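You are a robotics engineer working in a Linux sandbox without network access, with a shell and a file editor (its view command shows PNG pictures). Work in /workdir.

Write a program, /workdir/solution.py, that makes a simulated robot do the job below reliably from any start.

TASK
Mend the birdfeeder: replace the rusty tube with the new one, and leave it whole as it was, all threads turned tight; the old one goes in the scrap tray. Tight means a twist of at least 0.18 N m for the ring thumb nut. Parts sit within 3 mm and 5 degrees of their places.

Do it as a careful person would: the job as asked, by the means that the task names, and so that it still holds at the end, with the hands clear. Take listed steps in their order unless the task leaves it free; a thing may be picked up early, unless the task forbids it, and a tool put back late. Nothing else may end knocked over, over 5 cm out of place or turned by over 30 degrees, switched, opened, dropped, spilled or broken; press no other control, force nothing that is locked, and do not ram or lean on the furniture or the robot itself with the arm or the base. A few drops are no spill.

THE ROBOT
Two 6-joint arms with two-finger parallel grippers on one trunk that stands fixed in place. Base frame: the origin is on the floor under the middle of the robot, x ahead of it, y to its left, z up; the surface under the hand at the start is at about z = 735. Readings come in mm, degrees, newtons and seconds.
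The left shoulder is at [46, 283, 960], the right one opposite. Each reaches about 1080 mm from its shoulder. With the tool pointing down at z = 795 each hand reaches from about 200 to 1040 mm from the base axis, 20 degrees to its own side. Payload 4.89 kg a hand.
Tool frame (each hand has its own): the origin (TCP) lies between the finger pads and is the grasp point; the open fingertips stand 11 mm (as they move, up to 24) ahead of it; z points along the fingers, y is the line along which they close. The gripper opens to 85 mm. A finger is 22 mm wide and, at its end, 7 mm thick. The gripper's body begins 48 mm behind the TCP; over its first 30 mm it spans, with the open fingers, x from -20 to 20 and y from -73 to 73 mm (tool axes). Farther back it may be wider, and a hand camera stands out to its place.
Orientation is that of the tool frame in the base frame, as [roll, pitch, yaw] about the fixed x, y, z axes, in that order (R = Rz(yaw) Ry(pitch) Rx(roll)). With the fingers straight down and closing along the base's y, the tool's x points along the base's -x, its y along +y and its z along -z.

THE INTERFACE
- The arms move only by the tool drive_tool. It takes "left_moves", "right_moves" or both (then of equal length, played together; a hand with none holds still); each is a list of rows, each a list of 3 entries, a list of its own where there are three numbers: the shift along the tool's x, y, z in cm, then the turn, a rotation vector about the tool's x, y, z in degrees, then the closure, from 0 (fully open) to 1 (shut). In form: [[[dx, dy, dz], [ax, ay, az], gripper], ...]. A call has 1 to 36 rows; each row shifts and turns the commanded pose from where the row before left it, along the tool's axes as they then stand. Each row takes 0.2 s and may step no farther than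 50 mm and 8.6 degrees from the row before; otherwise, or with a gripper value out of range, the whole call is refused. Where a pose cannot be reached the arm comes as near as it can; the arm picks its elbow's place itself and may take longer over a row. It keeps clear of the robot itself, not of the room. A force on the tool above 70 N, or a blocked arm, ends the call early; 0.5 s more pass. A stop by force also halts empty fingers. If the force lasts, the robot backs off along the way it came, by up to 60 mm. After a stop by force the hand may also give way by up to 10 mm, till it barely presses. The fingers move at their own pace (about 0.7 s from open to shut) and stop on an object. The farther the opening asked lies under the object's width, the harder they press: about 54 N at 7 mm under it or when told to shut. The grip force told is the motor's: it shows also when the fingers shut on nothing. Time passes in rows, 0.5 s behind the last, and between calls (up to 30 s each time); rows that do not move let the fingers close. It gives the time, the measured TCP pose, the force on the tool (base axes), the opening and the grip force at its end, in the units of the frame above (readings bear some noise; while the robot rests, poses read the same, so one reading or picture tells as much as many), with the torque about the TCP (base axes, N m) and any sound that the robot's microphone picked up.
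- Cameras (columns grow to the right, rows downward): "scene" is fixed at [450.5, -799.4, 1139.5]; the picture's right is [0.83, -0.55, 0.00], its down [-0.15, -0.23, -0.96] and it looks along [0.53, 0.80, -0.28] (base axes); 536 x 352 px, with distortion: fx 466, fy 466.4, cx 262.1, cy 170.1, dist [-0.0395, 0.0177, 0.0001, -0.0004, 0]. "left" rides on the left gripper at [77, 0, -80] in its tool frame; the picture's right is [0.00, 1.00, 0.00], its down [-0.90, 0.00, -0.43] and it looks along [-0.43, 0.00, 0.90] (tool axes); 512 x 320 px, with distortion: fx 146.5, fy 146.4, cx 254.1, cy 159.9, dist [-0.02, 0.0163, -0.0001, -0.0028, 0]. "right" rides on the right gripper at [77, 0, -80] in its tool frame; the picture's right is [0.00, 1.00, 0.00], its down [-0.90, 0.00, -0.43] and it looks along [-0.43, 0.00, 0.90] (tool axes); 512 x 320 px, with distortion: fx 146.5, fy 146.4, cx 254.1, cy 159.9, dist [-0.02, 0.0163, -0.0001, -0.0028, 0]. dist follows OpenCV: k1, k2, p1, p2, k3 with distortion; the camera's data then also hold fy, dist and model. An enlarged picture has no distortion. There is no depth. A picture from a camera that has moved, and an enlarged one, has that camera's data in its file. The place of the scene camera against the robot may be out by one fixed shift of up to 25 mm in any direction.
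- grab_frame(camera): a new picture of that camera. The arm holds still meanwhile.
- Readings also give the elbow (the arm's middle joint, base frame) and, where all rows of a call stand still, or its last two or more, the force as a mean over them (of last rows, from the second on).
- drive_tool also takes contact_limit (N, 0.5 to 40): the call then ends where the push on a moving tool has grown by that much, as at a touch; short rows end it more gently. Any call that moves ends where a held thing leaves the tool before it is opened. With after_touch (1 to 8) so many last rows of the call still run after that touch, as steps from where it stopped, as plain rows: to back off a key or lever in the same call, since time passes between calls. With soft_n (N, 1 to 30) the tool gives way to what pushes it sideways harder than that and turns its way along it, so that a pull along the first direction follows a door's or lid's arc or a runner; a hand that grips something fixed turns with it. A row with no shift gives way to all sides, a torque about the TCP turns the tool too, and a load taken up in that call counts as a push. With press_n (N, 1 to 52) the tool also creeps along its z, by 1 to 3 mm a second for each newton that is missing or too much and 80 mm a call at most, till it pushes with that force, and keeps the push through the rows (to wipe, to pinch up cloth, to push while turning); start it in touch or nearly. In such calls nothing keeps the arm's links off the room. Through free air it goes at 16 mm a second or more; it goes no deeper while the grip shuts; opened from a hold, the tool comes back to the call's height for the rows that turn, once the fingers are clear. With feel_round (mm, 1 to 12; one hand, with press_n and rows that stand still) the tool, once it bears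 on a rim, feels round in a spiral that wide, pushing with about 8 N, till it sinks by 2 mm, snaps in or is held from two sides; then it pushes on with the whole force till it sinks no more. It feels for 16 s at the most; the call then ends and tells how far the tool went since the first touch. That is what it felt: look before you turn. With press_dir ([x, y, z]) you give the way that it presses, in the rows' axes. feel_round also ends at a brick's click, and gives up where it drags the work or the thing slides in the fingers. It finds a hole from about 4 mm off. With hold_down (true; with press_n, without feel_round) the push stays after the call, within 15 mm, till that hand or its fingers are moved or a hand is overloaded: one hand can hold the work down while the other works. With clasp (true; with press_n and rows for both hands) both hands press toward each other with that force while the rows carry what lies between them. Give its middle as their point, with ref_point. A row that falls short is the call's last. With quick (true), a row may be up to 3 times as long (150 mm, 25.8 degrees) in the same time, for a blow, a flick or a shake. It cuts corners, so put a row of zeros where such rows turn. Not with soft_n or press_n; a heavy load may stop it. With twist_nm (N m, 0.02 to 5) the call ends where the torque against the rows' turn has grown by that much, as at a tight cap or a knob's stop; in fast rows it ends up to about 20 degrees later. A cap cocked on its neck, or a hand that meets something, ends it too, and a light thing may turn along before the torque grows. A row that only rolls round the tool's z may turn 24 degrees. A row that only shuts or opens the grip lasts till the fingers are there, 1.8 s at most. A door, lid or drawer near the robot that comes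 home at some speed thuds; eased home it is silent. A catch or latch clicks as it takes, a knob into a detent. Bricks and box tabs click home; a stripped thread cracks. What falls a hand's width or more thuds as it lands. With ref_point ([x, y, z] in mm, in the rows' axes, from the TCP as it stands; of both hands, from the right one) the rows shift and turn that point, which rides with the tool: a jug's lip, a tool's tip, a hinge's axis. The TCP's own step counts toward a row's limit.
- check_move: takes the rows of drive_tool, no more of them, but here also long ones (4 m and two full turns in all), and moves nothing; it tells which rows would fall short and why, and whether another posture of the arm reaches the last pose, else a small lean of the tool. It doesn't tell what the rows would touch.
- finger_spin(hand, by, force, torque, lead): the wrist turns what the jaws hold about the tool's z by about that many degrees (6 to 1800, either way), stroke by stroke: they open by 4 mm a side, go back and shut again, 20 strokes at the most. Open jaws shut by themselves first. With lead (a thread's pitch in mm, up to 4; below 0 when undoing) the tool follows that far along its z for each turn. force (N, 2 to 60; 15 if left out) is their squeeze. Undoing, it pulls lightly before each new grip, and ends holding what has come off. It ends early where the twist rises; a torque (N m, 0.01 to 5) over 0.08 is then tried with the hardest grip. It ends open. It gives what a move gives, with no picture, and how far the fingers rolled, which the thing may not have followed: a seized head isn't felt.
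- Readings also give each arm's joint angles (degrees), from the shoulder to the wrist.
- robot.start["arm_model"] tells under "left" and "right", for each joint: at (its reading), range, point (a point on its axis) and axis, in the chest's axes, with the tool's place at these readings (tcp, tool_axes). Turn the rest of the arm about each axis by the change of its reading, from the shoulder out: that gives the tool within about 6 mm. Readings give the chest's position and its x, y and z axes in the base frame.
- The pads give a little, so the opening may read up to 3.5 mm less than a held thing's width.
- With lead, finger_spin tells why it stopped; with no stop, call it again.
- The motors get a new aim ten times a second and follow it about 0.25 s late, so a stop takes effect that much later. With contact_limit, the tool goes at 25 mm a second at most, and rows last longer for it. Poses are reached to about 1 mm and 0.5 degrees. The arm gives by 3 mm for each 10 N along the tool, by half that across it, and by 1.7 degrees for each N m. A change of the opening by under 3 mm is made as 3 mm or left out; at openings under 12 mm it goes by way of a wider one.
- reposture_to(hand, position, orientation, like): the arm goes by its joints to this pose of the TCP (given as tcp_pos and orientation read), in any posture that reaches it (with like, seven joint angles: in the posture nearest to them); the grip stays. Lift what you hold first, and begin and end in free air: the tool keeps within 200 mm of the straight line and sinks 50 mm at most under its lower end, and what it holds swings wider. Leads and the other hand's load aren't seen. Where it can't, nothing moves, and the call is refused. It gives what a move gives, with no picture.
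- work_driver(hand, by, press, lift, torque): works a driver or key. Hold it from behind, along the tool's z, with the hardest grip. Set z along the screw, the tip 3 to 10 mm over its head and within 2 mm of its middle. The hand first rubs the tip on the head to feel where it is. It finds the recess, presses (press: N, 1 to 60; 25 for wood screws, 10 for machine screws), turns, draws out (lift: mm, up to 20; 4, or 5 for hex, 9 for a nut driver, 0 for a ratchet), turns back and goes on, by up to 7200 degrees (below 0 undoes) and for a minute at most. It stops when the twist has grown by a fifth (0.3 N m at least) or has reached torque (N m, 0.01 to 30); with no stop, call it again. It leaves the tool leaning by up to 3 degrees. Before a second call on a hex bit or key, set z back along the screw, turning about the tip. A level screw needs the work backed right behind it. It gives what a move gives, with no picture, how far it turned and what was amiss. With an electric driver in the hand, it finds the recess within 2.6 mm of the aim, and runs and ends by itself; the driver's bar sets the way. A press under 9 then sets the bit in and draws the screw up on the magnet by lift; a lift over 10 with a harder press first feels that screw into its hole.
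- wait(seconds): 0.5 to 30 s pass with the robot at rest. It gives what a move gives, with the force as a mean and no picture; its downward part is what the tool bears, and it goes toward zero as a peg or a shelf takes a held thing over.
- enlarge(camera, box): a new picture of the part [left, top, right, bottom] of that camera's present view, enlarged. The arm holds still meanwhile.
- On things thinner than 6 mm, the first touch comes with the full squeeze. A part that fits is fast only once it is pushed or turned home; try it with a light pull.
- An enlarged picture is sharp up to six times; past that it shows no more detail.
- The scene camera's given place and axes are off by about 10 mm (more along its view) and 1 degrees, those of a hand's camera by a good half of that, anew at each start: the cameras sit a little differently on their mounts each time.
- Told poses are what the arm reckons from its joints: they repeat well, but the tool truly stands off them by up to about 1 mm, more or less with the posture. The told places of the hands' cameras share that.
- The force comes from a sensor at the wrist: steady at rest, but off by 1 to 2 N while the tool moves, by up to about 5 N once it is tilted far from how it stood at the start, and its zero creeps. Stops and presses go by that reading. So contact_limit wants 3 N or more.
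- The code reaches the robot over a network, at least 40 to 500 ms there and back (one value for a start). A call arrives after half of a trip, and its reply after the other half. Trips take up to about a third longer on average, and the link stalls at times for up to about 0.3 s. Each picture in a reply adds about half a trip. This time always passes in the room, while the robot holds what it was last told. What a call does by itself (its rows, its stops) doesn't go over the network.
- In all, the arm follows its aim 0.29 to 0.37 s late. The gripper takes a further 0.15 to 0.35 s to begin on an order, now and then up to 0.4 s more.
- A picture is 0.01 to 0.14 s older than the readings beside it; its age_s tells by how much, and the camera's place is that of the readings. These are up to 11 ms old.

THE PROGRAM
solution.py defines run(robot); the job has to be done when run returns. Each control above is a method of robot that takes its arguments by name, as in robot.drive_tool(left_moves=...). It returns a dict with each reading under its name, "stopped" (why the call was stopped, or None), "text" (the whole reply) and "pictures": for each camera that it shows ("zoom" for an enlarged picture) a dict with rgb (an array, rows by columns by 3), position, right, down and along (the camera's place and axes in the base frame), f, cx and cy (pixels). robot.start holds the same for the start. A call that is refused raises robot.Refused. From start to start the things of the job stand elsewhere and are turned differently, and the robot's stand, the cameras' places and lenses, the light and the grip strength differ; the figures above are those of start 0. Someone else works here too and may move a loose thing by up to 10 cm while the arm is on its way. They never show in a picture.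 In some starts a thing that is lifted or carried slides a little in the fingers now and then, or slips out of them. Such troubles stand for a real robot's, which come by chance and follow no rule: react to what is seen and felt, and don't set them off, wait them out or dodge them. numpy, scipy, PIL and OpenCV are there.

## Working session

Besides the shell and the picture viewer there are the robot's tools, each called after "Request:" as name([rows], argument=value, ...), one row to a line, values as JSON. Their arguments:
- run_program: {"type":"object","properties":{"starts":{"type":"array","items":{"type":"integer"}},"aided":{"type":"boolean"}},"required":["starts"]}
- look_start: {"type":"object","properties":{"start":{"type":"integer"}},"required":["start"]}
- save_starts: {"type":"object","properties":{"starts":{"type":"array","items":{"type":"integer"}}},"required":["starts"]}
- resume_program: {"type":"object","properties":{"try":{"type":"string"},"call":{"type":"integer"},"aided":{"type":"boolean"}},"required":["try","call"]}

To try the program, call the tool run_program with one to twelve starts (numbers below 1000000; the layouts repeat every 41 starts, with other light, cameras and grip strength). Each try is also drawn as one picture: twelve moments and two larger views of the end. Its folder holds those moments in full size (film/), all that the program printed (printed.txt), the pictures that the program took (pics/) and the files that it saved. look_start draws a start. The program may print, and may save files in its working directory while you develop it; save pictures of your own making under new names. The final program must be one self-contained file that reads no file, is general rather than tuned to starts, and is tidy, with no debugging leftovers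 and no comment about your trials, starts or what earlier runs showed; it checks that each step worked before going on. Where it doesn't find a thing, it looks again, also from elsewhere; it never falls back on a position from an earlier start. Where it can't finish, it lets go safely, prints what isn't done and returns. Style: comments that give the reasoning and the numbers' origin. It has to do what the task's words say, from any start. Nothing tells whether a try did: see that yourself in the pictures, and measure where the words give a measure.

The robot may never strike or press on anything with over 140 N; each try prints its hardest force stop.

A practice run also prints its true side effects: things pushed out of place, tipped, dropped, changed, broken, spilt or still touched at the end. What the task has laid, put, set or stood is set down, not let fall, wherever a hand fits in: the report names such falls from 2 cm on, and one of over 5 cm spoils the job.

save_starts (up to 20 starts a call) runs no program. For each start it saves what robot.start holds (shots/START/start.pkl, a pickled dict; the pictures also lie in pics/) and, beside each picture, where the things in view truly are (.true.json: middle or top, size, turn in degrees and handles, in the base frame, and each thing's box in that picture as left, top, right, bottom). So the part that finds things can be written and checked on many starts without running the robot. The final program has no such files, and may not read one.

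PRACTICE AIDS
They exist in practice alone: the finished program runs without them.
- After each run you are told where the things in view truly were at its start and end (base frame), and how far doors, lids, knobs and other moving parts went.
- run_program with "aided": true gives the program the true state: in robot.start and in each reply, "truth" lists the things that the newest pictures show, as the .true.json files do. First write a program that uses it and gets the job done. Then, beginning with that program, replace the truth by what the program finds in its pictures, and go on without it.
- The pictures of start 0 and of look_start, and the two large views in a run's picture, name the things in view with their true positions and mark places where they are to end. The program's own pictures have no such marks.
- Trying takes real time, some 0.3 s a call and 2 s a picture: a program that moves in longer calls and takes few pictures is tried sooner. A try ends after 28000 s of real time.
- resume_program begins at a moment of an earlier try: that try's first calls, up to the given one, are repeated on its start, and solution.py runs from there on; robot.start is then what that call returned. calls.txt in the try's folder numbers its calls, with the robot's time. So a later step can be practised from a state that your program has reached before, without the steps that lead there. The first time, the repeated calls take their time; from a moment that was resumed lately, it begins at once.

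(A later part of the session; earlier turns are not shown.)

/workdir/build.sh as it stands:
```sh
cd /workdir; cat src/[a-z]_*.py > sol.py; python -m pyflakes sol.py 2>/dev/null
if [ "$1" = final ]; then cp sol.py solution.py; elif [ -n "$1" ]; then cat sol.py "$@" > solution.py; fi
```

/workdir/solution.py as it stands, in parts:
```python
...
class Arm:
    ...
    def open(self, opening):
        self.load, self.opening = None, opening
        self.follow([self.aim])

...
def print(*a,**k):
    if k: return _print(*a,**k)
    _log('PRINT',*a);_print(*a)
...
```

```bash
cd /workdir && sh build.sh final && awk 'length>100' solution.py; grep -nE "pickle|truth|DEV|_log|INJECT|open\(['\"f]|import os|import sys" solution.py; python -c "
import ast,sys
src=open('solution.py').read();t=ast.parse(src)
names={n.id for n in ast.walk(t) if isinstance(n,ast.Name) and isinstance(n.ctx,ast.Load)}|{n.attr for n in ast.walk(t) if isinstance(n,ast.Attribute)}
for n in ast.walk(t):
    if isinstance(n,(ast.FunctionDef,ast.ClassDef)) and n.name not in names and not n.name.startswith('__'): print('unused',n.name)
for n in t.body:
    if isinstance(n,ast.Assign):
        for g in n.targets:
            for m in ast.walk(g):
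                if isinstance(m,ast.Name) and m.id not in names: print('unused',m.id)
"; wc -l solution.py; cp solution.py final_v5.py; cp -r src src_v9; cat src/b_vision.py
```

```text
unused run
1779 solution.py


# --------------------------------------------------------------------------- pictures

# Corners of the stretch of table in front of the robot, between its hands.
FRONT = np.array([on_table((x, y)) for x in (500, 850) for y in (-200, 200)])


def chroma(rgb):
    """Log ratios red/green and blue/green, which shade leaves alone, and brightness."""
    rgb = rgb.astype(np.float32) + 4  # the offset calms the grain in dark places
    return np.log(rgb[..., 0] / rgb[..., 1]), np.log(rgb[..., 2] / rgb[..., 1]), rgb.mean(-1)


def is_table(red, blue):
    return (abs(red) < 0.08) & (abs(blue) < 0.1)


def table_tint(colour, front):
    """The table's colour as one camera sees it, given a mask of a part that is mostly table.
    All colours are judged against it, which takes out the camera's cast."""
    red, blue, _ = (channel - np.median(channel[front]) for channel in colour)
    table = is_table(red, blue)
    if table[front].mean() < 0.5:
        raise Trouble("the table is not in view")
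    return [float(np.median(channel[table])) for channel in colour]


def camera_pose(picture):
    return Pose(picture["position"], np.stack([picture[k] for k in ("right", "down", "along")], 1))


class View:
    """One enlarged (so undistorted) hand-camera picture, sorted into colours."""

    def __init__(self, picture, tint, mount, tool, opening):
        self.rgb = picture["rgb"].astype(np.float32)
        self.told = camera_pose(picture)
        self.f, self.centre = picture["f"], np.array([picture["cx"], picture["cy"]])
        self.remount(mount)
        # The pads take on the colour of what is near them, so the fingers are cut out.
        corners = hand_corners(opening, opening)
        self.clear = self.cover([tool(box) for box in corners[[0, 1, 2, 3, 6, 7, 8, 9]]]) == 0
        colour = chroma(cv2.GaussianBlur(self.rgb, (0, 0), 0.8))
        self.tint = tint = tint or table_tint(colour, self.clear & (self.cover([FRONT]) > 0))
        red, blue, light = colour[0] - tint[0], colour[1] - tint[1], colour[2] / tint[2]
        self.light = light
        # Typical (red, blue) against the table: green paint (-0.55, -0.3), brass (0.05, -1.1),
        # bead (-0.15, -0.25), rust and tray (0.5, -0.5), steel and fingers (-0.22, -0.05).
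        # The limits lie between these; a glint on brass is paler but very bright.
        reddish = (red > 0.15) & (blue < -0.08) & (blue > -0.4 - red)
        dull = (red + light / 4 < 0.6) | (light < 0.35)     # the tray is redder or brighter
        grey = (red < -0.09) & (red > -0.36) & (blue > -0.16)
        self.masks = {
            "table": is_table(red, blue),
            "green": (red < -0.33) & (blue > -0.55),
            "gold": (red > -0.4) & (red < 0.5) & ((blue < -0.55) | (blue < -0.3) & (light > 1.6)),
            "cream": (abs(red + 0.13) < 0.17) & (abs(blue + 0.35) < 0.2) & (light > 0.7),
            "rust": reddish & dull,
            "orange": reddish & ~dull,
            "silver": grey & (light > 0.75),
        }
        for mask in self.masks.values():
            mask &= self.clear

    def remount(self, mount):
        """Correct the told camera pose by a shift and a turn in the camera's own axes."""
        self.eye = self.told @ Pose(mount[:3], turn(mount[3:]))

    def project(self, points):
        q = (points - self.eye.p) @ self.eye.R
        return q[..., :2] / np.maximum(q[..., 2:], 1.0) * self.f + self.centre

    def scale(self, point):
        """Pixels per mm at a point."""
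        return self.f / max((point - self.eye.p) @ self.eye.z, 1.0)

    def cover(self, pieces, shrink=1):
        """Mask of the pixels that the pieces' hulls cover."""
        mask = np.zeros((self.rgb.shape[0] // shrink, self.rgb.shape[1] // shrink), np.uint8)
        for piece in pieces:
            pixels = np.clip((self.project(piece) + 0.5) / shrink - 0.5, -2000, 2000)
            cv2.fillConvexPoly(mask, cv2.convexHull((pixels * 16).astype(np.int32)), 1, shift=4)
        return mask

    def evidence(self, thing, point):
        """Masks of the thing's colour and of sure background. Grey is neither: it may be a
        finger in front. Gaps in a mesh, between spokes or in the ring count as the thing."""
        own, scale = self.masks[thing.colour], self.scale(point)
        near = grown(own, 8 * scale)
        for colour in thing.sheen:
            own = own | self.masks[colour] & near
        gap = 9 * scale if thing.mesh else 3
        own = ~grown(~grown(own, gap), gap)
        holes, _ = label(binary_fill_holes(own) & ~own)
        small = np.bincount(holes.ravel()) < (2 * thing.radius * scale) ** 2
        own = (own | (holes > 0) & small[holes]) & self.clear
        back = np.any([mask for colour, mask in self.masks.items() if colour != "silver"], 0)
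        return own, back & ~own


def grown(mask, size):
    size = int(size) | 1
    return cv2.dilate(mask.astype(np.uint8),
                      cv2.getStructuringElement(cv2.MORPH_ELLIPSE, (size, size))) > 0


def sample(image, pixels, outside=0):
    pixels = pixels.astype(np.float32)
    return cv2.remap(image.astype(np.float32), pixels[..., 0], pixels[..., 1], cv2.INTER_LINEAR,
                     borderMode=cv2.BORDER_CONSTANT, borderValue=outside)


class Outline:
    """Points on the outline of posed pieces, each paired with the picture's edge near it."""

    def __init__(self, view, pieces, own, back, span, by_shade=False):
        self.view, self.by_shade = view, by_shade
        points = np.concatenate(pieces)
        pixels = view.project(points)
        rows, start = [], 0
        for i, piece in enumerate(pieces):
            first, second, share, normal = self.spread(pixels[start:start + len(piece)])
            first, second, start = first + start, second + start, start + len(piece)
            at = pixels[first] * (1 - share) + pixels[second] * share
            bare = sample(view.cover(pieces[:i] + pieces[i + 1:]), (at + normal)[None])[0] < 0.5
            rows.append([column[bare] for column in (first, second, share, normal, at)])
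        first, second, share, normal, at = (np.concatenate(column) for column in zip(*rows))
        offset, found, visible = self.edges(at, normal, own, back, span)
        self.samples, self.visible = len(at), int(visible.sum())
        self.first, self.second, self.share = first[found], second[found], share[found]
        self.normal, self.edge = normal[found], (at + offset[:, None] * normal)[found]

    @staticmethod
    def spread(pixels, count=90):
        """Evenly spaced places on the hull, each between two points, and outward normals."""
        first = cv2.convexHull(pixels.astype(np.float32), returnPoints=False)[:, 0]
        second = np.roll(first, -1)
        side = pixels[second] - pixels[first]
        length = np.linalg.norm(side, axis=1) + 1e-9
        end = np.cumsum(length)
        way = (np.arange(count) + 0.5) * end[-1] / count
        i = np.searchsorted(end, way)
        normal = np.stack([side[i, 1], -side[i, 0]], 1) / length[i, None]
        normal *= np.sign(((pixels[first[i]] - pixels.mean(0)) * normal).sum())
        return first[i], second[i], (1 - (end[i] - way) / length[i])[:, None], normal

    def edges(self, at, normal, own, back, span):
        """Along each normal find where the thing's colour gives way to background, then the
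        steepest change of colour close by, to a fraction of a pixel."""
        steps = np.arange(-span - 5, span + 5.01, 0.5)
        line = at[:, None] + steps[None, :, None] * normal[:, None]
        own, back, rgb = sample(own, line), sample(back, line), sample(self.view.rgb, line)
        each, inner = np.arange(len(at)), steps[10:-10]

        def mean(values, low, high):
            return np.mean([values[:, 10 + k:len(steps) - 10 + k]
                            for k in range(low, high + 1)], 0)

        beyond = mean(back, 3, 8)
        if self.by_shade:  # before its own colour, a change of light by 10 percent marks the edge
            light = np.log(rgb.mean(-1) + 4)
            change = np.tanh(abs(mean(light, -4, -1) - mean(light, 1, 4)) / 0.1)
            beyond = np.maximum(beyond, mean(own, 3, 8) * change * 0.95)
        step = np.minimum(mean(own, -8, -3), beyond)
        best = np.argmax(step - 0.1 * abs(inner) / span
                         + 0.3 * (mean(own, -4, 0) - mean(own, 0, 4)), 1)
        found = step[each, best] > 0.7
        # A square root evens out bright and shaded faces, so a highlight does not pull.
        near = np.sqrt(rgb[each[:, None], best[:, None] + 10 + np.arange(-6, 7)])
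        slope = np.linalg.norm(near[:, 2:] - near[:, :-2], axis=-1)
        peak = np.argmax(slope[:, 1:-1] * np.exp(-(np.arange(-4, 5) / 5) ** 2), 1) + 1
        before, top, after = (slope[each, peak + k] for k in (-1, 0, 1))
        fine = np.clip((before - after) / np.minimum(2 * (before - 2 * top + after), -1e-6), -1, 1)
        known = own + back
        middle = len(inner) // 2
        visible = (mean(known, -8, -3)[:, middle] > 0.7) & (mean(known, 3, 8)[:, middle] > 0.7)
        return inner[best] + 0.5 * (peak - 5 + fine), found, visible | found

    def misfit(self, pieces):
        """Distance in pixels of each paired point from its edge."""
        points = np.concatenate(pieces)
        points = points[self.first] * (1 - self.share) + points[self.second] * self.share
        return ((self.view.project(points) - self.edge) * self.normal).sum(1)


# --------------------------------------------------------------------------- fitting poses

class Guess:
    """A rough pose and how far it may be out: three shifts and three turns (about the thing's
    middle) along the given axes. A spread of 0 holds that freedom fixed."""

    def __init__(self, thing, pose, spread, axes=np.eye(3)):
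        self.thing, self.pose, self.axes = thing, pose, axes
        self.spread = np.diag(np.array(spread, float))[np.nonzero(spread)]
        self.count = len(self.spread)

    def __call__(self, x):
        move = x @ self.spread
        pose = self.pose.turned(turn(self.axes @ move[3:]), self.pose(self.thing.middle))
        return pose.shifted(self.axes @ move[:3])


def descend(cost, start, size):
    simplex = np.vstack([start, start + size * np.eye(len(start))])
    return minimize(cost, start, method="Nelder-Mead", options=dict(
        initial_simplex=simplex, xatol=0.02, fatol=np.inf, maxfev=50 * len(start)))


def fit_area(views, guesses, alike):
    """Of the guesses, the one (and its setting) whose shape best covers the thing's colour.
    Pixels that known pieces of a like colour account for are worth next to nothing."""
    thing = guesses[0].thing
    worth = []
    for view in views:
        own, back = view.evidence(thing, guesses[0].pose.p)
        gain = own * (1 - 0.97 * grown(view.cover(alike), 7)) - back
        worth.append(cv2.resize(gain, (own.shape[1] // 2, own.shape[0] // 2),
                                interpolation=cv2.INTER_AREA))
    sparse = [piece[::3] for piece in thing.pieces]

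    def cost_of(guess):
        def cost(x):
            pose = guess(x)
            pieces = [pose(piece) for piece in sparse]
            gains = [cv2.sumElems(w * view.cover(pieces, 2))[0] for view, w in zip(views, worth)]
            # A picture that speaks against the pose counts less: the thing may be hidden in it.
            return x @ x - sum(max(gain, gain / 5) for gain in gains)
        return cost

    guesses = sorted(guesses, key=lambda guess: cost_of(guess)(np.zeros(guess.count)))[:8]
    tries = [(descend(cost_of(guess), np.zeros(guess.count), 1), guess) for guess in guesses]
    tries.sort(key=lambda entry: entry[0].fun)
    tries = [(descend(cost_of(guess), found.x, 0.3), guess) for found, guess in tries[:3]]
    found, guess = min(tries, key=lambda entry: entry[0].fun)
    return guess, found.x


def fit_edges(views, guess, x):
    """Refine a setting on the picture's edges. Returns the pose and the share of the visible
    outline that lies on an edge."""
    thing = guess.thing
    masks = [view.evidence(thing, guess.pose.p) for view in views]
    for span in (10, 5, 3):
        outlines = [Outline(view, thing.at(guess(x)), *mask, span, by_shade=thing is ROOF)
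                    for view, mask in zip(views, masks)]

        def misfit(x):
            pieces = thing.at(guess(x))
            return np.concatenate([outline.misfit(pieces) for outline in outlines])

        x = least_squares(lambda x: np.append(misfit(x), x), x, loss="soft_l1", f_scale=0.7).x
    # 1.5 px is the blur of a picture; close up, chamfers and glare shift an edge by 0.75 mm.
    close = max(1.5, 0.75 * views[0].scale(guess(x).p))
    visible = max(sum(outline.visible for outline in outlines),
                  0.3 * sum(outline.samples for outline in outlines))
    return guess(x), (abs(misfit(x)) < close).sum() / visible


def mesh_score(view, pose):
    """A function that tells how well poses near a given one explain the new tube in a view.
    The tube mirrors its surroundings, so its outline is unsure. But its hoops and rim shine
    against the places half a mesh over and under them, and its bands are smooth between
    sharp borders."""
    eye = pose.inverse()(view.eye.p)
    # What shines is the side of a wire toward the camera, 0.6 mm off its middle.
    hoops = lathe(*[(26.5, h) for h in (*HOOPS, 72, 72)])[::3] + 0.6 * unit(eye * (1, 1, 0))
    borders = lathe(*[(27, h) for h in (9, 11, 61, 63, 72, 72)])[::3]
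    bands = lathe(*[(27, h) for h in (2, 4.5, 7, 65, 67.5, 70)])[::3]
    points = np.concatenate([hoops, hoops + 3 * Z, hoops - 3 * Z])
    scale = view.scale(pose.p)
    light = cv2.GaussianBlur(np.log(view.light), (0, 0), 0.4 * scale)
    # Grain changes the light by a few percent a mm, a wire by far more than 15.
    rough = np.tanh(np.hypot(*np.gradient(light)) * scale / 0.15)
    light, rough = (np.where(view.clear, image, np.nan) for image in (light, rough))
    # Hoops on the far side are half hidden; on the near side they only shine when seen from
    # 17 degrees or more above. The bands count as far as they face the camera.
    steep = np.clip((unit(view.eye.p - pose(hoops))[:, 2] - 0.3) / 0.05, -1, 1)
    shine = 1 + (hoops[:, :2] @ eye[:2] > 0) * steep
    front = np.clip((unit(bands * (1, 1, 0)) * unit(eye - bands)).sum(1) - 0.3, 0, 1)

    def score(poses):
        def values(image, points):
            return sample(image, view.project(np.array([pose(points) for pose in poses])), np.nan)

        on, over, under = np.split(values(light, points), 3, 1)
        lines = np.nan_to_num(np.tanh((on - (over + under) / 2) / 0.2)) @ shine / shine.sum()
        ends = np.nan_to_num(values(rough, borders) - values(rough, bands)) @ front
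        return 1.3 * lines + ends / (front.sum() + 10)  # each gives about half of a full match

    return score


def fit_mesh(views, guess, x, scatter):
    """Refine a setting of the new tube. Returns the pose and the match, as fit_edges does."""
    scores = [mesh_score(view, guess(x)) for view in views]

    def match(settings):
        poses = [guess(setting) for setting in settings]
        return np.mean([score(poses) for score in scores], 0)

    # The hoops repeat, so there are many near misses: scatter first, then climb from the best.
    starts = x + np.random.default_rng(0).normal(0, scatter, (400 * guess.count, guess.count))
    matches = np.concatenate([match(batch) for batch in np.split(starts, guess.count)])
    found = min((descend(lambda s: 0.003 * s @ s - match([s])[0], starts[i], 0.1)
                 for i in np.argsort(-matches)[:6]), key=lambda result: result.fun)
    return guess(found.x), match([found.x])[0]


def fit(views, guesses, alike):
    """The best pose near any of the guesses, and how well it matches. The area finds a thing
    from farther off; straight from the first guess, neighbours do not mislead."""
    guess, x = fit_area(views, guesses, alike)
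    first, start = guesses[0], np.zeros(guesses[0].count)
    if guess.thing is NEW_TUBE:
        fits = fit_mesh(views, guess, x, 0.3), fit_mesh(views, first, start, 0.8)
    else:
        fits = fit_edges(views, guess, x), fit_edges(views, first, start)
    return max(fits, key=lambda found: found[1])


def better(simple, other):
    """Of two fits, the simple one unless the other matches clearly better."""
    return other if other[1] > simple[1] + 0.05 else simple


# The table as a grid of 4 mm cells, wider than either arm can reach.
CELL = 4.0
GRID = np.stack(np.meshgrid(np.arange(250, 1200, CELL), np.arange(-750, 800, CELL), [TABLE],
                            indexing="ij"), -1)[:, :, 0]


def sightings(view, thing, alike, ground):
    """Places where the thing may be, best first: a patch of its colour with ground (table, or
    the given mask) on two opposite sides. That rules out the pictures on the leaflet."""
    pixels = view.project(GRID + thing.middle)
    own = sample(view.masks[thing.colour] & ~grown(view.cover(alike), 5), pixels)
    patch = int(1.4 * thing.radius / CELL) | 1
    own = cv2.blur(own, (patch, patch))
    floor = cv2.blur(sample(view.masks["table"] | ground, pixels), (3, 3))
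    flanked = 0
    for direction in CIRCLE[:48:6]:
        shift = np.rint((thing.size + 10) / CELL * np.array([math.cos(direction),
                                                             math.sin(direction)])).astype(int)
        flanked = np.maximum(flanked, np.minimum(np.roll(floor, shift, (0, 1)),
                                                 np.roll(floor, -shift, (0, 1))))
    score, places = own * flanked, []
    while score.max() > 0.2 and len(places) < 3:
        places.append(GRID[np.unravel_index(score.argmax(), score.shape)])
        score[np.linalg.norm(GRID - places[-1], axis=-1) < 2 * thing.size + 10] = 0
    return places


def shifted_guesses(thing, pose, spread):
    """The thing as it stood or lay, but shifted on its floor and perhaps turned on it."""
    has_heading = thing in (NUT, TRAY) or 20 < pose.tilt < 160
    headings = (0, 60, 120) if thing is NUT and spread > 8 else (0,)
    return [Guess(thing, pose.turned(turn(heading * Z), pose(thing.middle)),
                  (spread, spread, 0, 0, 0, 2 * spread * has_heading)) for heading in headings]


def loose_guess(thing, pose):
    """The thing near a pose, free in every way that shows."""
    shift = thing.size / 6
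    return Guess(thing, pose, (shift, shift, shift, 12, 12, 25 * (thing is NUT)), pose.R)


def hole_contrast(view, thing, pose):
    """How clearly (0 to 1) the rim of the hole shows at the end that faces the camera. A quarter
    of it may be hidden; a change of colour by 0.5 (in logs) is a fair edge."""
    radius, *ends = thing.bore
    end = ends[int(pose.inverse()(view.eye.p)[2] > thing.middle[2])]
    inside, outside = sample(np.log(view.rgb + 4), view.project(
        pose(lathe((radius - 1.5, end), (radius + 1.5, end))).reshape(2, -1, 3)))
    change = np.percentile(np.linalg.norm(outside - inside, axis=1), 25)
    return change / (change + 0.5)


def fit_fallen(views, thing, floor, span, alike):
    """Fit a thing that may lie in any way, with its middle within a span (to the sides, and
    upward) of a point. Random poses find its area. From above, a flat part has the same outline
    either way up, and a bead in any way, so those are tried too, and the hole decides."""
    random, fits = np.random.default_rng(0), []
    for _ in range(5):
        middles = floor + span * random.uniform((-1, -1, 0), 1, (1500, 3))
        ways = Rotation.from_quat(random.normal(size=(1500, 4))).as_matrix()
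        guess, x = fit_area(views, [loose_guess(thing, Pose(middle - way @ thing.middle, way))
                                    for middle, way in zip(middles, ways)], alike)
        fits += [fit(views, [loose_guess(thing, end)], alike)
                 for end in thing.ends(guess(x))[:1 if thing.reversible else 2]]
    if thing is BEAD:
        upright = Pose(max(fits, key=lambda found: found[1])[0](BEAD.middle) - BEAD.middle)
        fits.append(fit(views, [Guess(BEAD, upright, (2, 2, 2, 0, 0, 0))], alike))
    return max(fits, key=lambda found: found[1] + 0.5 * np.mean(
        [hole_contrast(view, thing, found[0]) if thing.bore else 0 for view in views]))


def fit_propped(views, dish):
    """Fit a roof that has tipped off the rod and stands in the dish, against the collar. The
    dish's wall stops its edge 56 mm from the rod; the collar's top edge then sets its tilt."""
    tilt = math.degrees(math.atan2(ROOF.seat - DISH_FLOOR, 56 - COLLAR.radius))
    pose = Pose((56, 0, DISH_FLOOR), turn(tilt * Y)) @ Pose(-ROOF.radius * X)
    poses = [dish @ Pose(0 * Z, turn(heading * Z)) @ pose for heading in range(0, 360, 10)]
    return max((fit_edges(views, Guess(ROOF, pose, (2, 4, 2, 4, 2, 0), pose.R), np.zeros(5))
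                for pose in poses), key=lambda found: found[1])
```

Request:
run_program(starts=[8036,8085,8145,8161,8214,8260,8313,8359,8375,8428,8485,8493])

```text
start 8036: the program ran to its end; ended at 754 s after 415 calls; force stops 0; side effects: none; picture: runs/053_start8036/film.png
truly, at the start (base frame, mm): new tube middle [919.0, 167.0, 771.0], turned -68.0 degrees; feeder roof middle [850.0, 0.0, 844.0], turned -90.0 degrees; spacer bead middle [850.0, 0.0, 866.0], turned -90.0 degrees; ring thumb nut middle [850.0, 0.0, 893.0], turned -90.0 degrees; rusty tube middle [850.0, 0.0, 782.0], turned -90.0 degrees; scrap top [875.0, -290.0, 739.0], turned -90.0 degrees
truly, at the end (base frame, mm): new tube middle [851.0, 0.0, 782.0], turned -79.0 degrees; feeder roof middle [851.0, 0.0, 844.0], turned -155.0 degrees; spacer bead middle [850.0, 0.0, 866.0], turned -151.0 degrees; ring thumb nut middle [850.0, 0.0, 893.0], turned -130.0 degrees; rusty tube middle [875.0, -290.0, 775.0], turned -110.0 degrees; scrap top [875.0, -290.0, 739.0], turned -90.0 degrees
Done: the feeder is whole with its new tube, and the rusty one is in the tray.

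start 8085: the program ran to its end; ended at 728 s after 428 calls; force stops 0; side effects: none; picture: runs/053_start8085/film.png
truly, at the start (base frame, mm): new tube middle [870.0, 153.0, 771.0], turned -167.0 degrees; feeder roof middle [850.0, 0.0, 844.0], turned -90.0 degrees; spacer bead middle [850.0, 0.0, 866.0], turned -90.0 degrees; ring thumb nut middle [850.0, 0.0, 893.0], turned -90.0 degrees; rusty tube middle [850.0, 0.0, 782.0], turned -90.0 degrees; scrap top [875.0, -290.0, 739.0], turned -90.0 degrees
truly, at the end (base frame, mm): new tube middle [850.0, 0.0, 782.0], turned -175.0 degrees; feeder roof middle [850.0, -1.0, 844.0], turned -101.0 degrees; ring thumb nut middle [850.0, 0.0, 893.0], turned 49.0 degrees; rusty tube middle [874.0, -289.0, 775.0], turned -106.0 degrees; scrap top [875.0, -290.0, 739.0], turned -90.0 degrees
Trying again: the ring thumb nut slipped from the fingers.
Done: the feeder is whole with its new tube, and the rusty one is in the tray.

start 8145: the program ran to its end; ended at 616 s after 408 calls; force stops 0; side effects: none; picture: runs/053_start8145/film.png
truly, at the start (base frame, mm): new tube middle [812.0, 223.0, 771.0], turned 29.0 degrees; feeder roof middle [850.0, 0.0, 844.0], turned -90.0 degrees; spacer bead middle [850.0, 0.0, 866.0], turned -90.0 degrees; ring thumb nut middle [850.0, 0.0, 893.0], turned -90.0 degrees; rusty tube middle [850.0, 0.0, 782.0], turned -90.0 degrees; scrap top [875.0, -290.0, 739.0], turned -90.0 degrees
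truly, at the end (base frame, mm): new tube middle [850.0, 0.0, 782.0], turned 19.0 degrees; feeder roof middle [849.0, 0.0, 844.0], turned -91.0 degrees; spacer bead middle [849.0, -1.0, 866.0], turned -93.0 degrees; ring thumb nut middle [850.0, 0.0, 893.0], turned -131.0 degrees; rusty tube middle [874.0, -291.0, 775.0], turned -110.0 degrees; scrap top [875.0, -290.0, 739.0], turned -90.0 degrees
Done: the feeder is whole with its new tube, and the rusty one is in the tray.

start 8161: the program ran to its end; ended at 713 s after 416 calls; force stops 0; side effects: none; picture: runs/053_start8161/film.png
truly, at the start (base frame, mm): new tube middle [860.0, 270.0, 771.0], turned -18.0 degrees; feeder roof middle [850.0, 100.0, 844.0], turned -90.0 degrees; spacer bead middle [850.0, 100.0, 866.0], turned -90.0 degrees; ring thumb nut middle [850.0, 100.0, 893.0], turned -90.0 degrees; rusty tube middle [850.0, 100.0, 782.0], turned -90.0 degrees; scrap top [875.0, -190.0, 739.0], turned -90.0 degrees
truly, at the end (base frame, mm): new tube middle [850.0, 100.0, 782.0], turned -28.0 degrees; feeder roof middle [849.0, 99.0, 844.0], turned -70.0 degrees; spacer bead middle [850.0, 100.0, 866.0], turned -50.0 degrees; ring thumb nut middle [850.0, 100.0, 893.0], turned -119.0 degrees; rusty tube middle [874.0, -190.0, 775.0], turned -111.0 degrees; scrap top [875.0, -190.0, 739.0], turned -90.0 degrees
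Done: the feeder is whole with its new tube, and the rusty one is in the tray.

start 8214: the program ran to its end; ended at 659 s after 410 calls; force stops 0; side effects: none; picture: runs/053_start8214/film.png
truly, at the start (base frame, mm): new tube middle [780.0, 185.0, 771.0], turned 148.0 degrees; feeder roof middle [800.0, 0.0, 844.0], turned -90.0 degrees; spacer bead middle [800.0, 0.0, 866.0], turned -90.0 degrees; ring thumb nut middle [800.0, 0.0, 893.0], turned -90.0 degrees; rusty tube middle [800.0, 0.0, 782.0], turned -90.0 degrees; scrap top [825.0, -290.0, 739.0], turned -90.0 degrees; scrap tray middle [825.0, -290.0, 752.0], turned -90.0 degrees
truly, at the end (base frame, mm): new tube middle [800.0, 0.0, 782.0], turned 139.0 degrees; feeder roof middle [800.0, 0.0, 844.0], turned -70.0 degrees; spacer bead middle [800.0, 0.0, 866.0], turned -69.0 degrees; ring thumb nut middle [800.0, 0.0, 893.0], turned -130.0 degrees; rusty tube middle [824.0, -290.0, 775.0], turned -110.0 degrees; scrap top [825.0, -290.0, 739.0], turned -90.0 degrees
Done: the feeder is whole with its new tube, and the rusty one is in the tray.

start 8260: the program ran to its end; ended at 780 s after 414 calls; force stops 0; side effects: none; picture: runs/053_start8260/film.png
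truly, at the start (base frame, mm): new tube middle [690.0, 310.0, 771.0], turned 20.0 degrees; feeder roof middle [700.0, 100.0, 844.0], turned -90.0 degrees; spacer bead middle [700.0, 100.0, 866.0], turned -90.0 degrees; ring thumb nut middle [700.0, 100.0, 893.0], turned -90.0 degrees; rusty tube middle [700.0, 100.0, 782.0], turned -90.0 degrees; scrap top [725.0, -190.0, 739.0], turned -90.0 degrees; birdfeeder dish middle [700.0, 100.0, 809.0], turned -90.0 degrees; scrap tray middle [725.0, -190.0, 752.0], turned -90.0 degrees
truly, at the end (base frame, mm): new tube middle [700.0, 100.0, 782.0], turned -1.0 degrees; feeder roof middle [701.0, 100.0, 844.0], turned -110.0 degrees; spacer bead middle [701.0, 100.0, 866.0], turned -106.0 degrees; ring thumb nut middle [700.0, 100.0, 893.0], turned -130.0 degrees; rusty tube middle [725.0, -190.0, 775.0], turned -110.0 degrees; scrap top [725.0, -190.0, 739.0], turned -90.0 degrees
Done: the feeder is whole with its new tube, and the rusty one is in the tray.

start 8313: the program ran to its end; ended at 711 s after 443 calls; force stops 0; side effects: none; picture: runs/053_start8313/film.png
truly, at the start (base frame, mm): new tube middle [786.0, 132.0, 771.0], turned -115.0 degrees; feeder roof middle [850.0, -50.0, 844.0], turned -90.0 degrees; spacer bead middle [850.0, -50.0, 866.0], turned -90.0 degrees; ring thumb nut middle [850.0, -50.0, 893.0], turned -90.0 degrees; rusty tube middle [850.0, -50.0, 782.0], turned -90.0 degrees; scrap top [875.0, -340.0, 739.0], turned -90.0 degrees; scrap tray middle [875.0, -340.0, 752.0], turned -90.0 degrees
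truly, at the end (base frame, mm): new tube middle [850.0, -50.0, 782.0], turned -126.0 degrees; feeder roof middle [850.0, -50.0, 844.0], turned -120.0 degrees; ring thumb nut middle [850.0, -50.0, 893.0], turned -90.0 degrees; rusty tube middle [874.0, -340.0, 775.0], turned -110.0 degrees; scrap top [875.0, -340.0, 739.0], turned -90.0 degrees
Trying again: the spacer bead slipped from the fingers.
Done: the feeder is whole with its new tube, and the rusty one is in the tray.

start 8359: the program ran to its end; ended at 632 s after 413 calls; force stops 0; side effects: none; picture: runs/053_start8359/film.png
truly, at the start (base frame, mm): new tube middle [780.0, 103.0, 771.0], turned -155.0 degrees; brass collar middle [850.0, -50.0, 820.0], turned -90.0 degrees; feeder roof middle [850.0, -50.0, 844.0], turned -90.0 degrees; spacer bead middle [850.0, -50.0, 866.0], turned -90.0 degrees; ring thumb nut middle [850.0, -50.0, 893.0], turned -90.0 degrees; rusty tube middle [850.0, -50.0, 782.0], turned -90.0 degrees; scrap top [875.0, -340.0, 739.0], turned -90.0 degrees; scrap tray middle [875.0, -340.0, 752.0], turned -90.0 degrees
truly, at the end (base frame, mm): new tube middle [850.0, -50.0, 782.0], turned -166.0 degrees; brass collar middle [850.0, -50.0, 820.0], turned -41.0 degrees; feeder roof middle [850.0, -50.0, 844.0], turned -41.0 degrees; spacer bead middle [849.0, -50.0, 866.0], turned -41.0 degrees; ring thumb nut middle [849.0, -51.0, 893.0], turned -91.0 degrees; rusty tube middle [875.0, -341.0, 775.0], turned -110.0 degrees; scrap top [875.0, -340.0, 739.0], turned -90.0 degrees
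Done: the feeder is whole with its new tube, and the rusty one is in the tray.

start 8375: the program ran to its end; ended at 973 s after 528 calls; force stops 0; side effects: none; picture: runs/053_start8375/film.png
truly, at the start (base frame, mm): new tube middle [581.0, 294.0, 771.0], turned -166.0 degrees; feeder roof middle [700.0, 150.0, 844.0], turned -90.0 degrees; spacer bead middle [700.0, 150.0, 866.0], turned -90.0 degrees; ring thumb nut middle [700.0, 150.0, 893.0], turned -90.0 degrees; rusty tube middle [700.0, 150.0, 782.0], turned -90.0 degrees; scrap top [725.0, -140.0, 739.0], turned -90.0 degrees; leaflet middle [928.0, 423.0, 868.0], turned -93.0 degrees; scrap tray middle [725.0, -140.0, 752.0], turned -90.0 degrees
truly, at the end (base frame, mm): new tube middle [700.0, 150.0, 782.0], turned -179.0 degrees; feeder roof middle [700.0, 150.0, 844.0], turned -111.0 degrees; spacer bead middle [700.0, 150.0, 866.0], turned -92.0 degrees; ring thumb nut middle [700.0, 150.0, 893.0], turned 61.0 degrees; rusty tube middle [724.0, -140.0, 775.0], turned -110.0 degrees; scrap top [725.0, -140.0, 739.0], turned -90.0 degrees
Trying again: the new tube slipped from the fingers.
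Trying again: the roof slipped from the fingers.
Trying again: the roof slipped from the fingers.
Trying again: the ring thumb nut slipped from the fingers.
Done: the feeder is whole with its new tube, and the rusty one is in the tray.

start 8428: the program ran to its end; ended at 652 s after 400 calls; force stops 0; side effects: none; picture: runs/053_start8428/film.png
truly, at the start (base frame, mm): new tube middle [787.0, 279.0, 771.0], turned -106.0 degrees; feeder roof middle [800.0, 150.0, 844.0], turned -90.0 degrees; spacer bead middle [800.0, 150.0, 866.0], turned -90.0 degrees; ring thumb nut middle [800.0, 150.0, 893.0], turned -90.0 degrees; rusty tube middle [800.0, 150.0, 782.0], turned -90.0 degrees; scrap top [825.0, -140.0, 739.0], turned -90.0 degrees; birdfeeder dish middle [800.0, 150.0, 809.0], turned -90.0 degrees
truly, at the end (base frame, mm): new tube middle [800.0, 150.0, 782.0], turned -117.0 degrees; feeder roof middle [800.0, 150.0, 844.0], turned -121.0 degrees; spacer bead middle [800.0, 150.0, 866.0], turned -122.0 degrees; ring thumb nut middle [800.0, 150.0, 893.0], turned -119.0 degrees; rusty tube middle [824.0, -140.0, 775.0], turned -100.0 degrees; scrap top [825.0, -140.0, 739.0], turned -90.0 degrees
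Done: the feeder is whole with its new tube, and the rusty one is in the tray.

start 8485: the program ran to its end; ended at 899 s after 477 calls; force stops 0; side effects: none; picture: runs/053_start8485/film.png
truly, at the start (base frame, mm): new tube middle [593.0, 315.0, 771.0], turned -65.0 degrees; feeder roof middle [700.0, 100.0, 844.0], turned -90.0 degrees; spacer bead middle [700.0, 100.0, 866.0], turned -90.0 degrees; ring thumb nut middle [700.0, 100.0, 893.0], turned -90.0 degrees; rusty tube middle [700.0, 100.0, 782.0], turned -90.0 degrees; scrap top [725.0, -190.0, 739.0], turned -90.0 degrees; scrap tray middle [725.0, -190.0, 752.0], turned -90.0 degrees
truly, at the end (base frame, mm): new tube middle [699.0, 100.0, 782.0], turned 27.0 degrees; feeder roof middle [700.0, 100.0, 844.0], turned -95.0 degrees; spacer bead middle [700.0, 100.0, 866.0], turned -95.0 degrees; ring thumb nut middle [700.0, 100.0, 893.0], turned 50.0 degrees; rusty tube middle [724.0, -190.0, 775.0], turned -111.0 degrees; scrap top [725.0, -190.0, 739.0], turned -90.0 degrees
Trying again: the ring thumb nut slipped from the fingers.
Trying again: the new tube is not where it was.
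Trying again: the new tube slipped from the fingers.
Done: the feeder is whole with its new tube, and the rusty one is in the tray.

start 8493: the program ran to its end; ended at 642 s after 410 calls; force stops 0; side effects: none; picture: runs/053_start8493/film.png
truly, at the start (base frame, mm): new tube middle [896.0, 153.0, 771.0], turned -147.0 degrees; brass collar middle [800.0, 0.0, 820.0], turned -90.0 degrees; feeder roof middle [800.0, 0.0, 844.0], turned -90.0 degrees; spacer bead middle [800.0, 0.0, 866.0], turned -90.0 degrees; ring thumb nut middle [800.0, 0.0, 893.0], turned -90.0 degrees; rusty tube middle [800.0, 0.0, 782.0], turned -90.0 degrees; scrap top [825.0, -290.0, 739.0], turned -90.0 degrees; scrap tray middle [825.0, -290.0, 752.0], turned -90.0 degrees
truly, at the end (base frame, mm): new tube middle [800.0, -1.0, 782.0], turned -157.0 degrees; brass collar middle [799.0, -1.0, 820.0], turned -101.0 degrees; feeder roof middle [800.0, 0.0, 844.0], turned -101.0 degrees; spacer bead middle [800.0, -1.0, 866.0], turned -101.0 degrees; ring thumb nut middle [799.0, 0.0, 893.0], turned -129.0 degrees; rusty tube middle [824.0, -290.0, 775.0], turned -110.0 degrees; scrap top [825.0, -290.0, 739.0], turned -90.0 degrees
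Done: the feeder is whole with its new tube, and the rusty one is in the tray.
```

```bash
cd /workdir && cmp solution.py final_v5.py && echo same; ls runs/053_start8085 runs/053_start8085/film; ls runs/053_start8085/pics | tail -6; ls runs/053_start8313/pics | tail -6; tail -5 runs/053_start8085/calls.txt | cut -c1-200; cat mos.py lastv.py
```

```text
same
runs/053_start8085:
calls.txt
film
film.png
pics
printed.txt
solution.py

runs/053_start8085/film:
00_0s.png
01_25s.png
02_60s.png
03_92s.png
04_137s.png
05_172s.png
06_229s.png
07_303s.png
08_374s.png
09_464s.png
10_606s.png
11_728s.png
469_zoom.json
469_zoom.png
470_zoom.json
470_zoom.png
473_zoom.json
473_zoom.png
486_zoom.json
486_zoom.png
487_zoom.json
487_zoom.png
489_zoom.json
489_zoom.png
424 717.2 s enlarge
425 722.4 s drive_tool
426 725.2 s drive_tool
427 725.4 s enlarge
428 728.4 s drive_tool
import sys,cv2,numpy as np
# usage: mos.py out cols scale rot files...
out,cols,sc,rot=sys.argv[1],int(sys.argv[2]),float(sys.argv[3]),int(sys.argv[4])
fs=sys.argv[5:]
ims=[]
for f in fs:
    im=cv2.imread(f)
    if im is None: continue
    if rot: im=im[::-1,::-1]
    im=cv2.resize(im,None,fx=sc,fy=sc,interpolation=cv2.INTER_CUBIC)
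    cv2.putText(im,'/'.join(f.split('/')[-1:])[:-4],(3,14),0,0.5,(0,255,255),1)
    ims.append(im)
H=max(i.shape[0] for i in ims);W=max(i.shape[1] for i in ims)
rows=(len(ims)+cols-1)//cols
M=np.zeros((rows*H,cols*W,3),np.uint8)
for k,i in enumerate(ims):
    M[k//cols*H:k//cols*H+i.shape[0],k%cols*W:k%cols*W+i.shape[1]]=i
cv2.imwrite(out,M);print(M.shape,[i.shape for i in ims][:3])
# usage: lastv.py batch THING:start ...  the first examine views of a thing after its fall
from reg import *
ims=[]
for a in sys.argv[2:]:
    nm,s=a.split(':');run=f'{sys.argv[1]}_start{s}'
    it=list(items(run,'^examine<find<recover.*'+nm))[0]
    for i in (0,2,3):
        v,d=lv(run,it[1]+i);t=d['truth'][TN[TH[it[3]]]]
        ims.append((f"{s}:{it[1]+i} tilt {t['tilt']} {t['centre']}",v.rgb.astype(np.uint8)[::-1,::-1]))
mosaic(ims,'v/a.png',3,0.95)
```

View /workdir/runs/053_start8085/film.png

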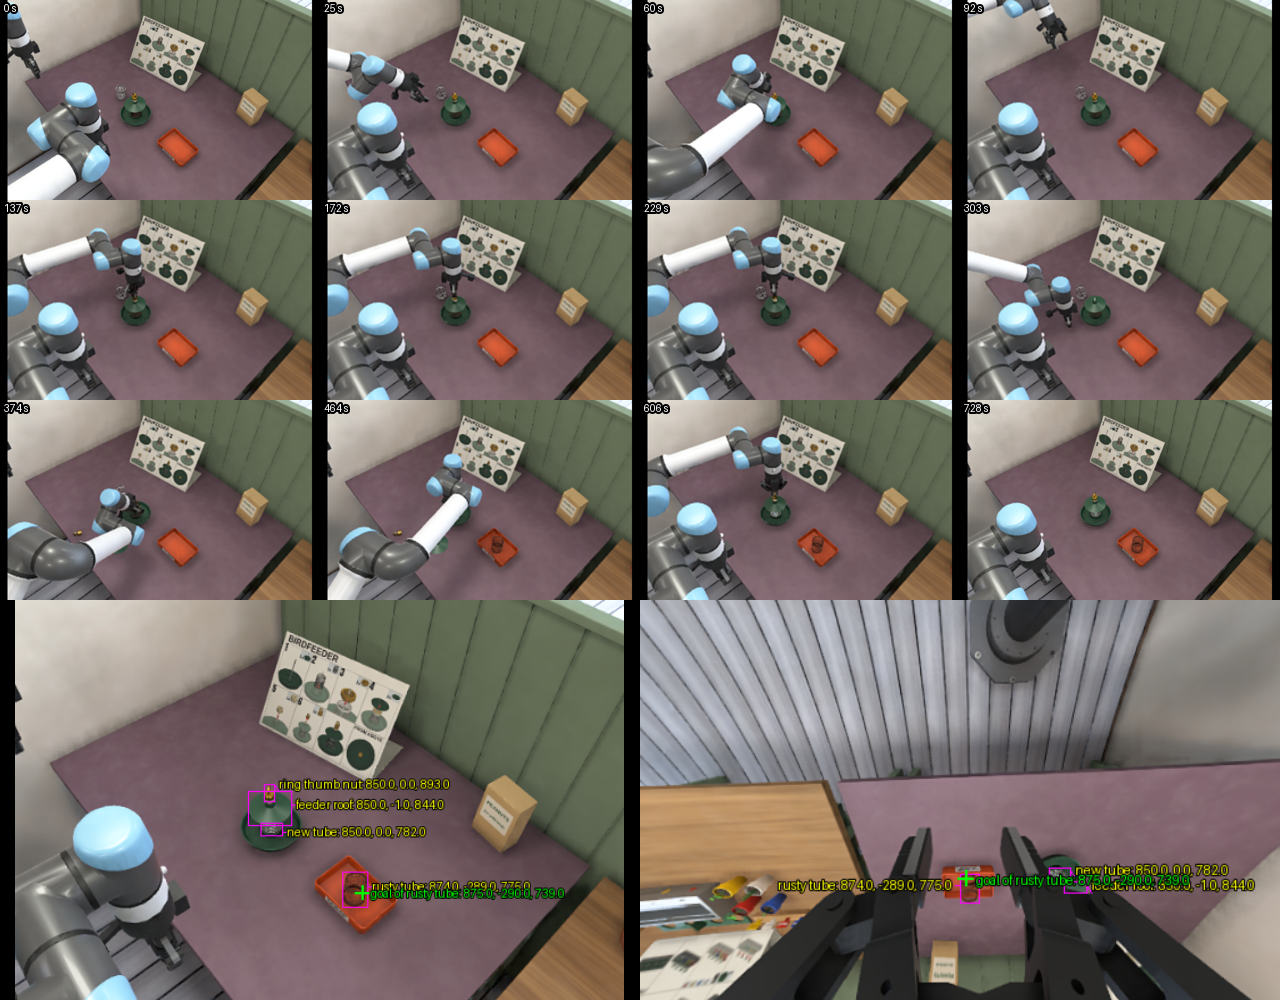

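View /workdir/runs/053_start8313/film.png

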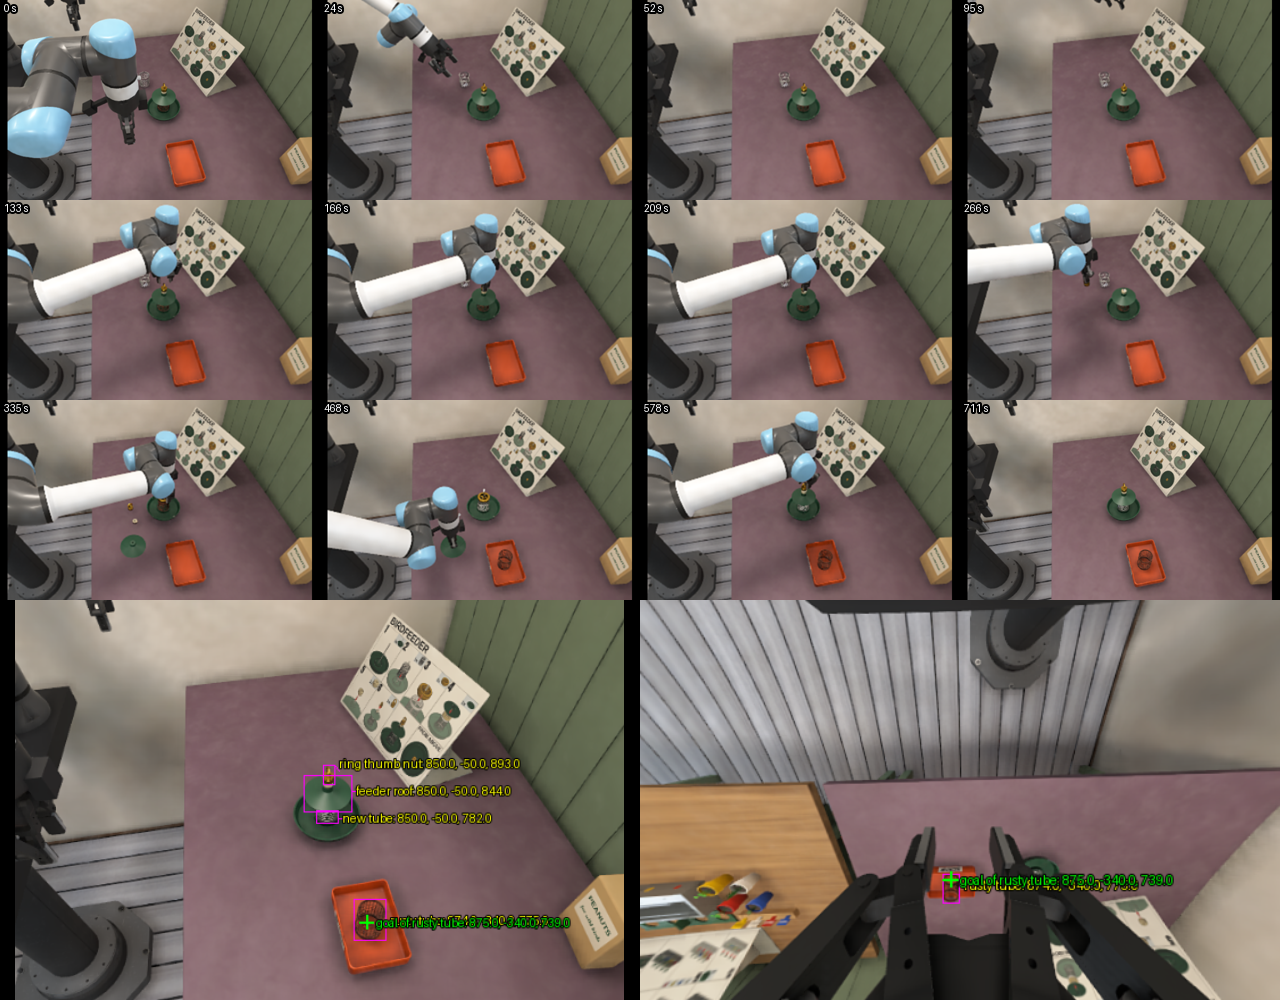

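```bash
cd /workdir && fs=""; for s in 8036 8085 8145 8161 8214 8260 8313 8359 8375 8428 8485 8493; do f=$(ls runs/053_start$s/pics/*_zoom.png | sort -V | tail -2 | head -1); cp $f v/end_$s.png; fs="$fs v/end_$s.png"; done; python mos.py v/ends.png 3 0.85 1 $fs; grep -h "slipped" runs/053_start*/printed.txt | sort | uniq -c; grep -l "slipped" runs/053_start*/printed.txt
```

```text
(1088, 1305, 3) [(272, 435, 3), (272, 435, 3), (272, 435, 3)]
      2 Trying again: the new tube slipped from the fingers.
      3 Trying again: the ring thumb nut slipped from the fingers.
      2 Trying again: the roof slipped from the fingers.
      1 Trying again: the spacer bead slipped from the fingers.
runs/053_start8085/printed.txt
runs/053_start8313/printed.txt
runs/053_start8375/printed.txt
runs/053_start8485/printed.txt
```

View /workdir/v/ends.png

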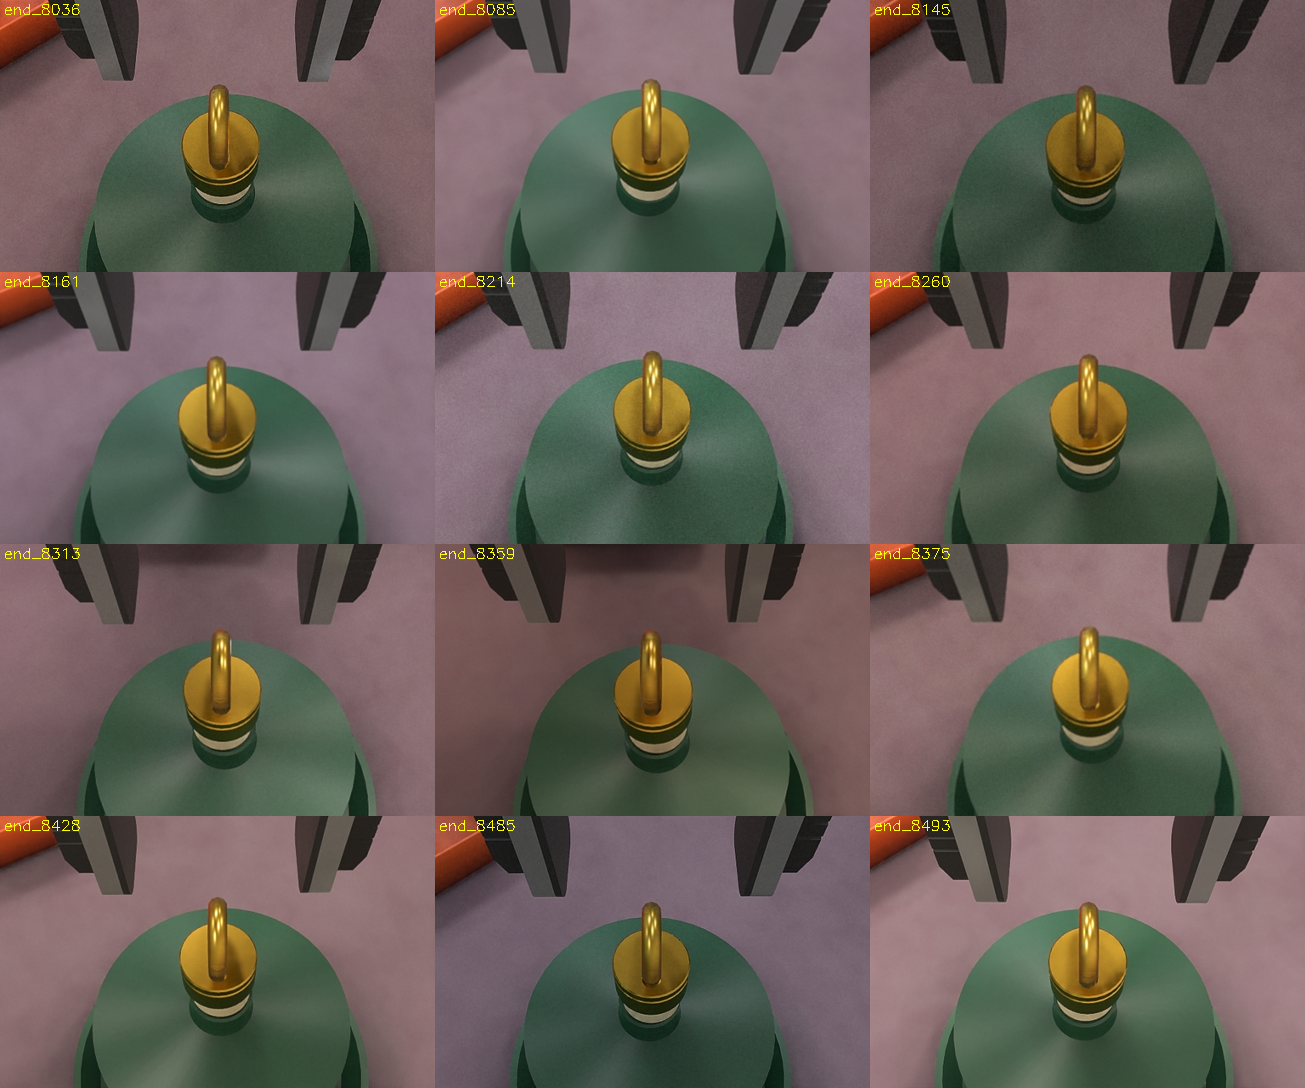

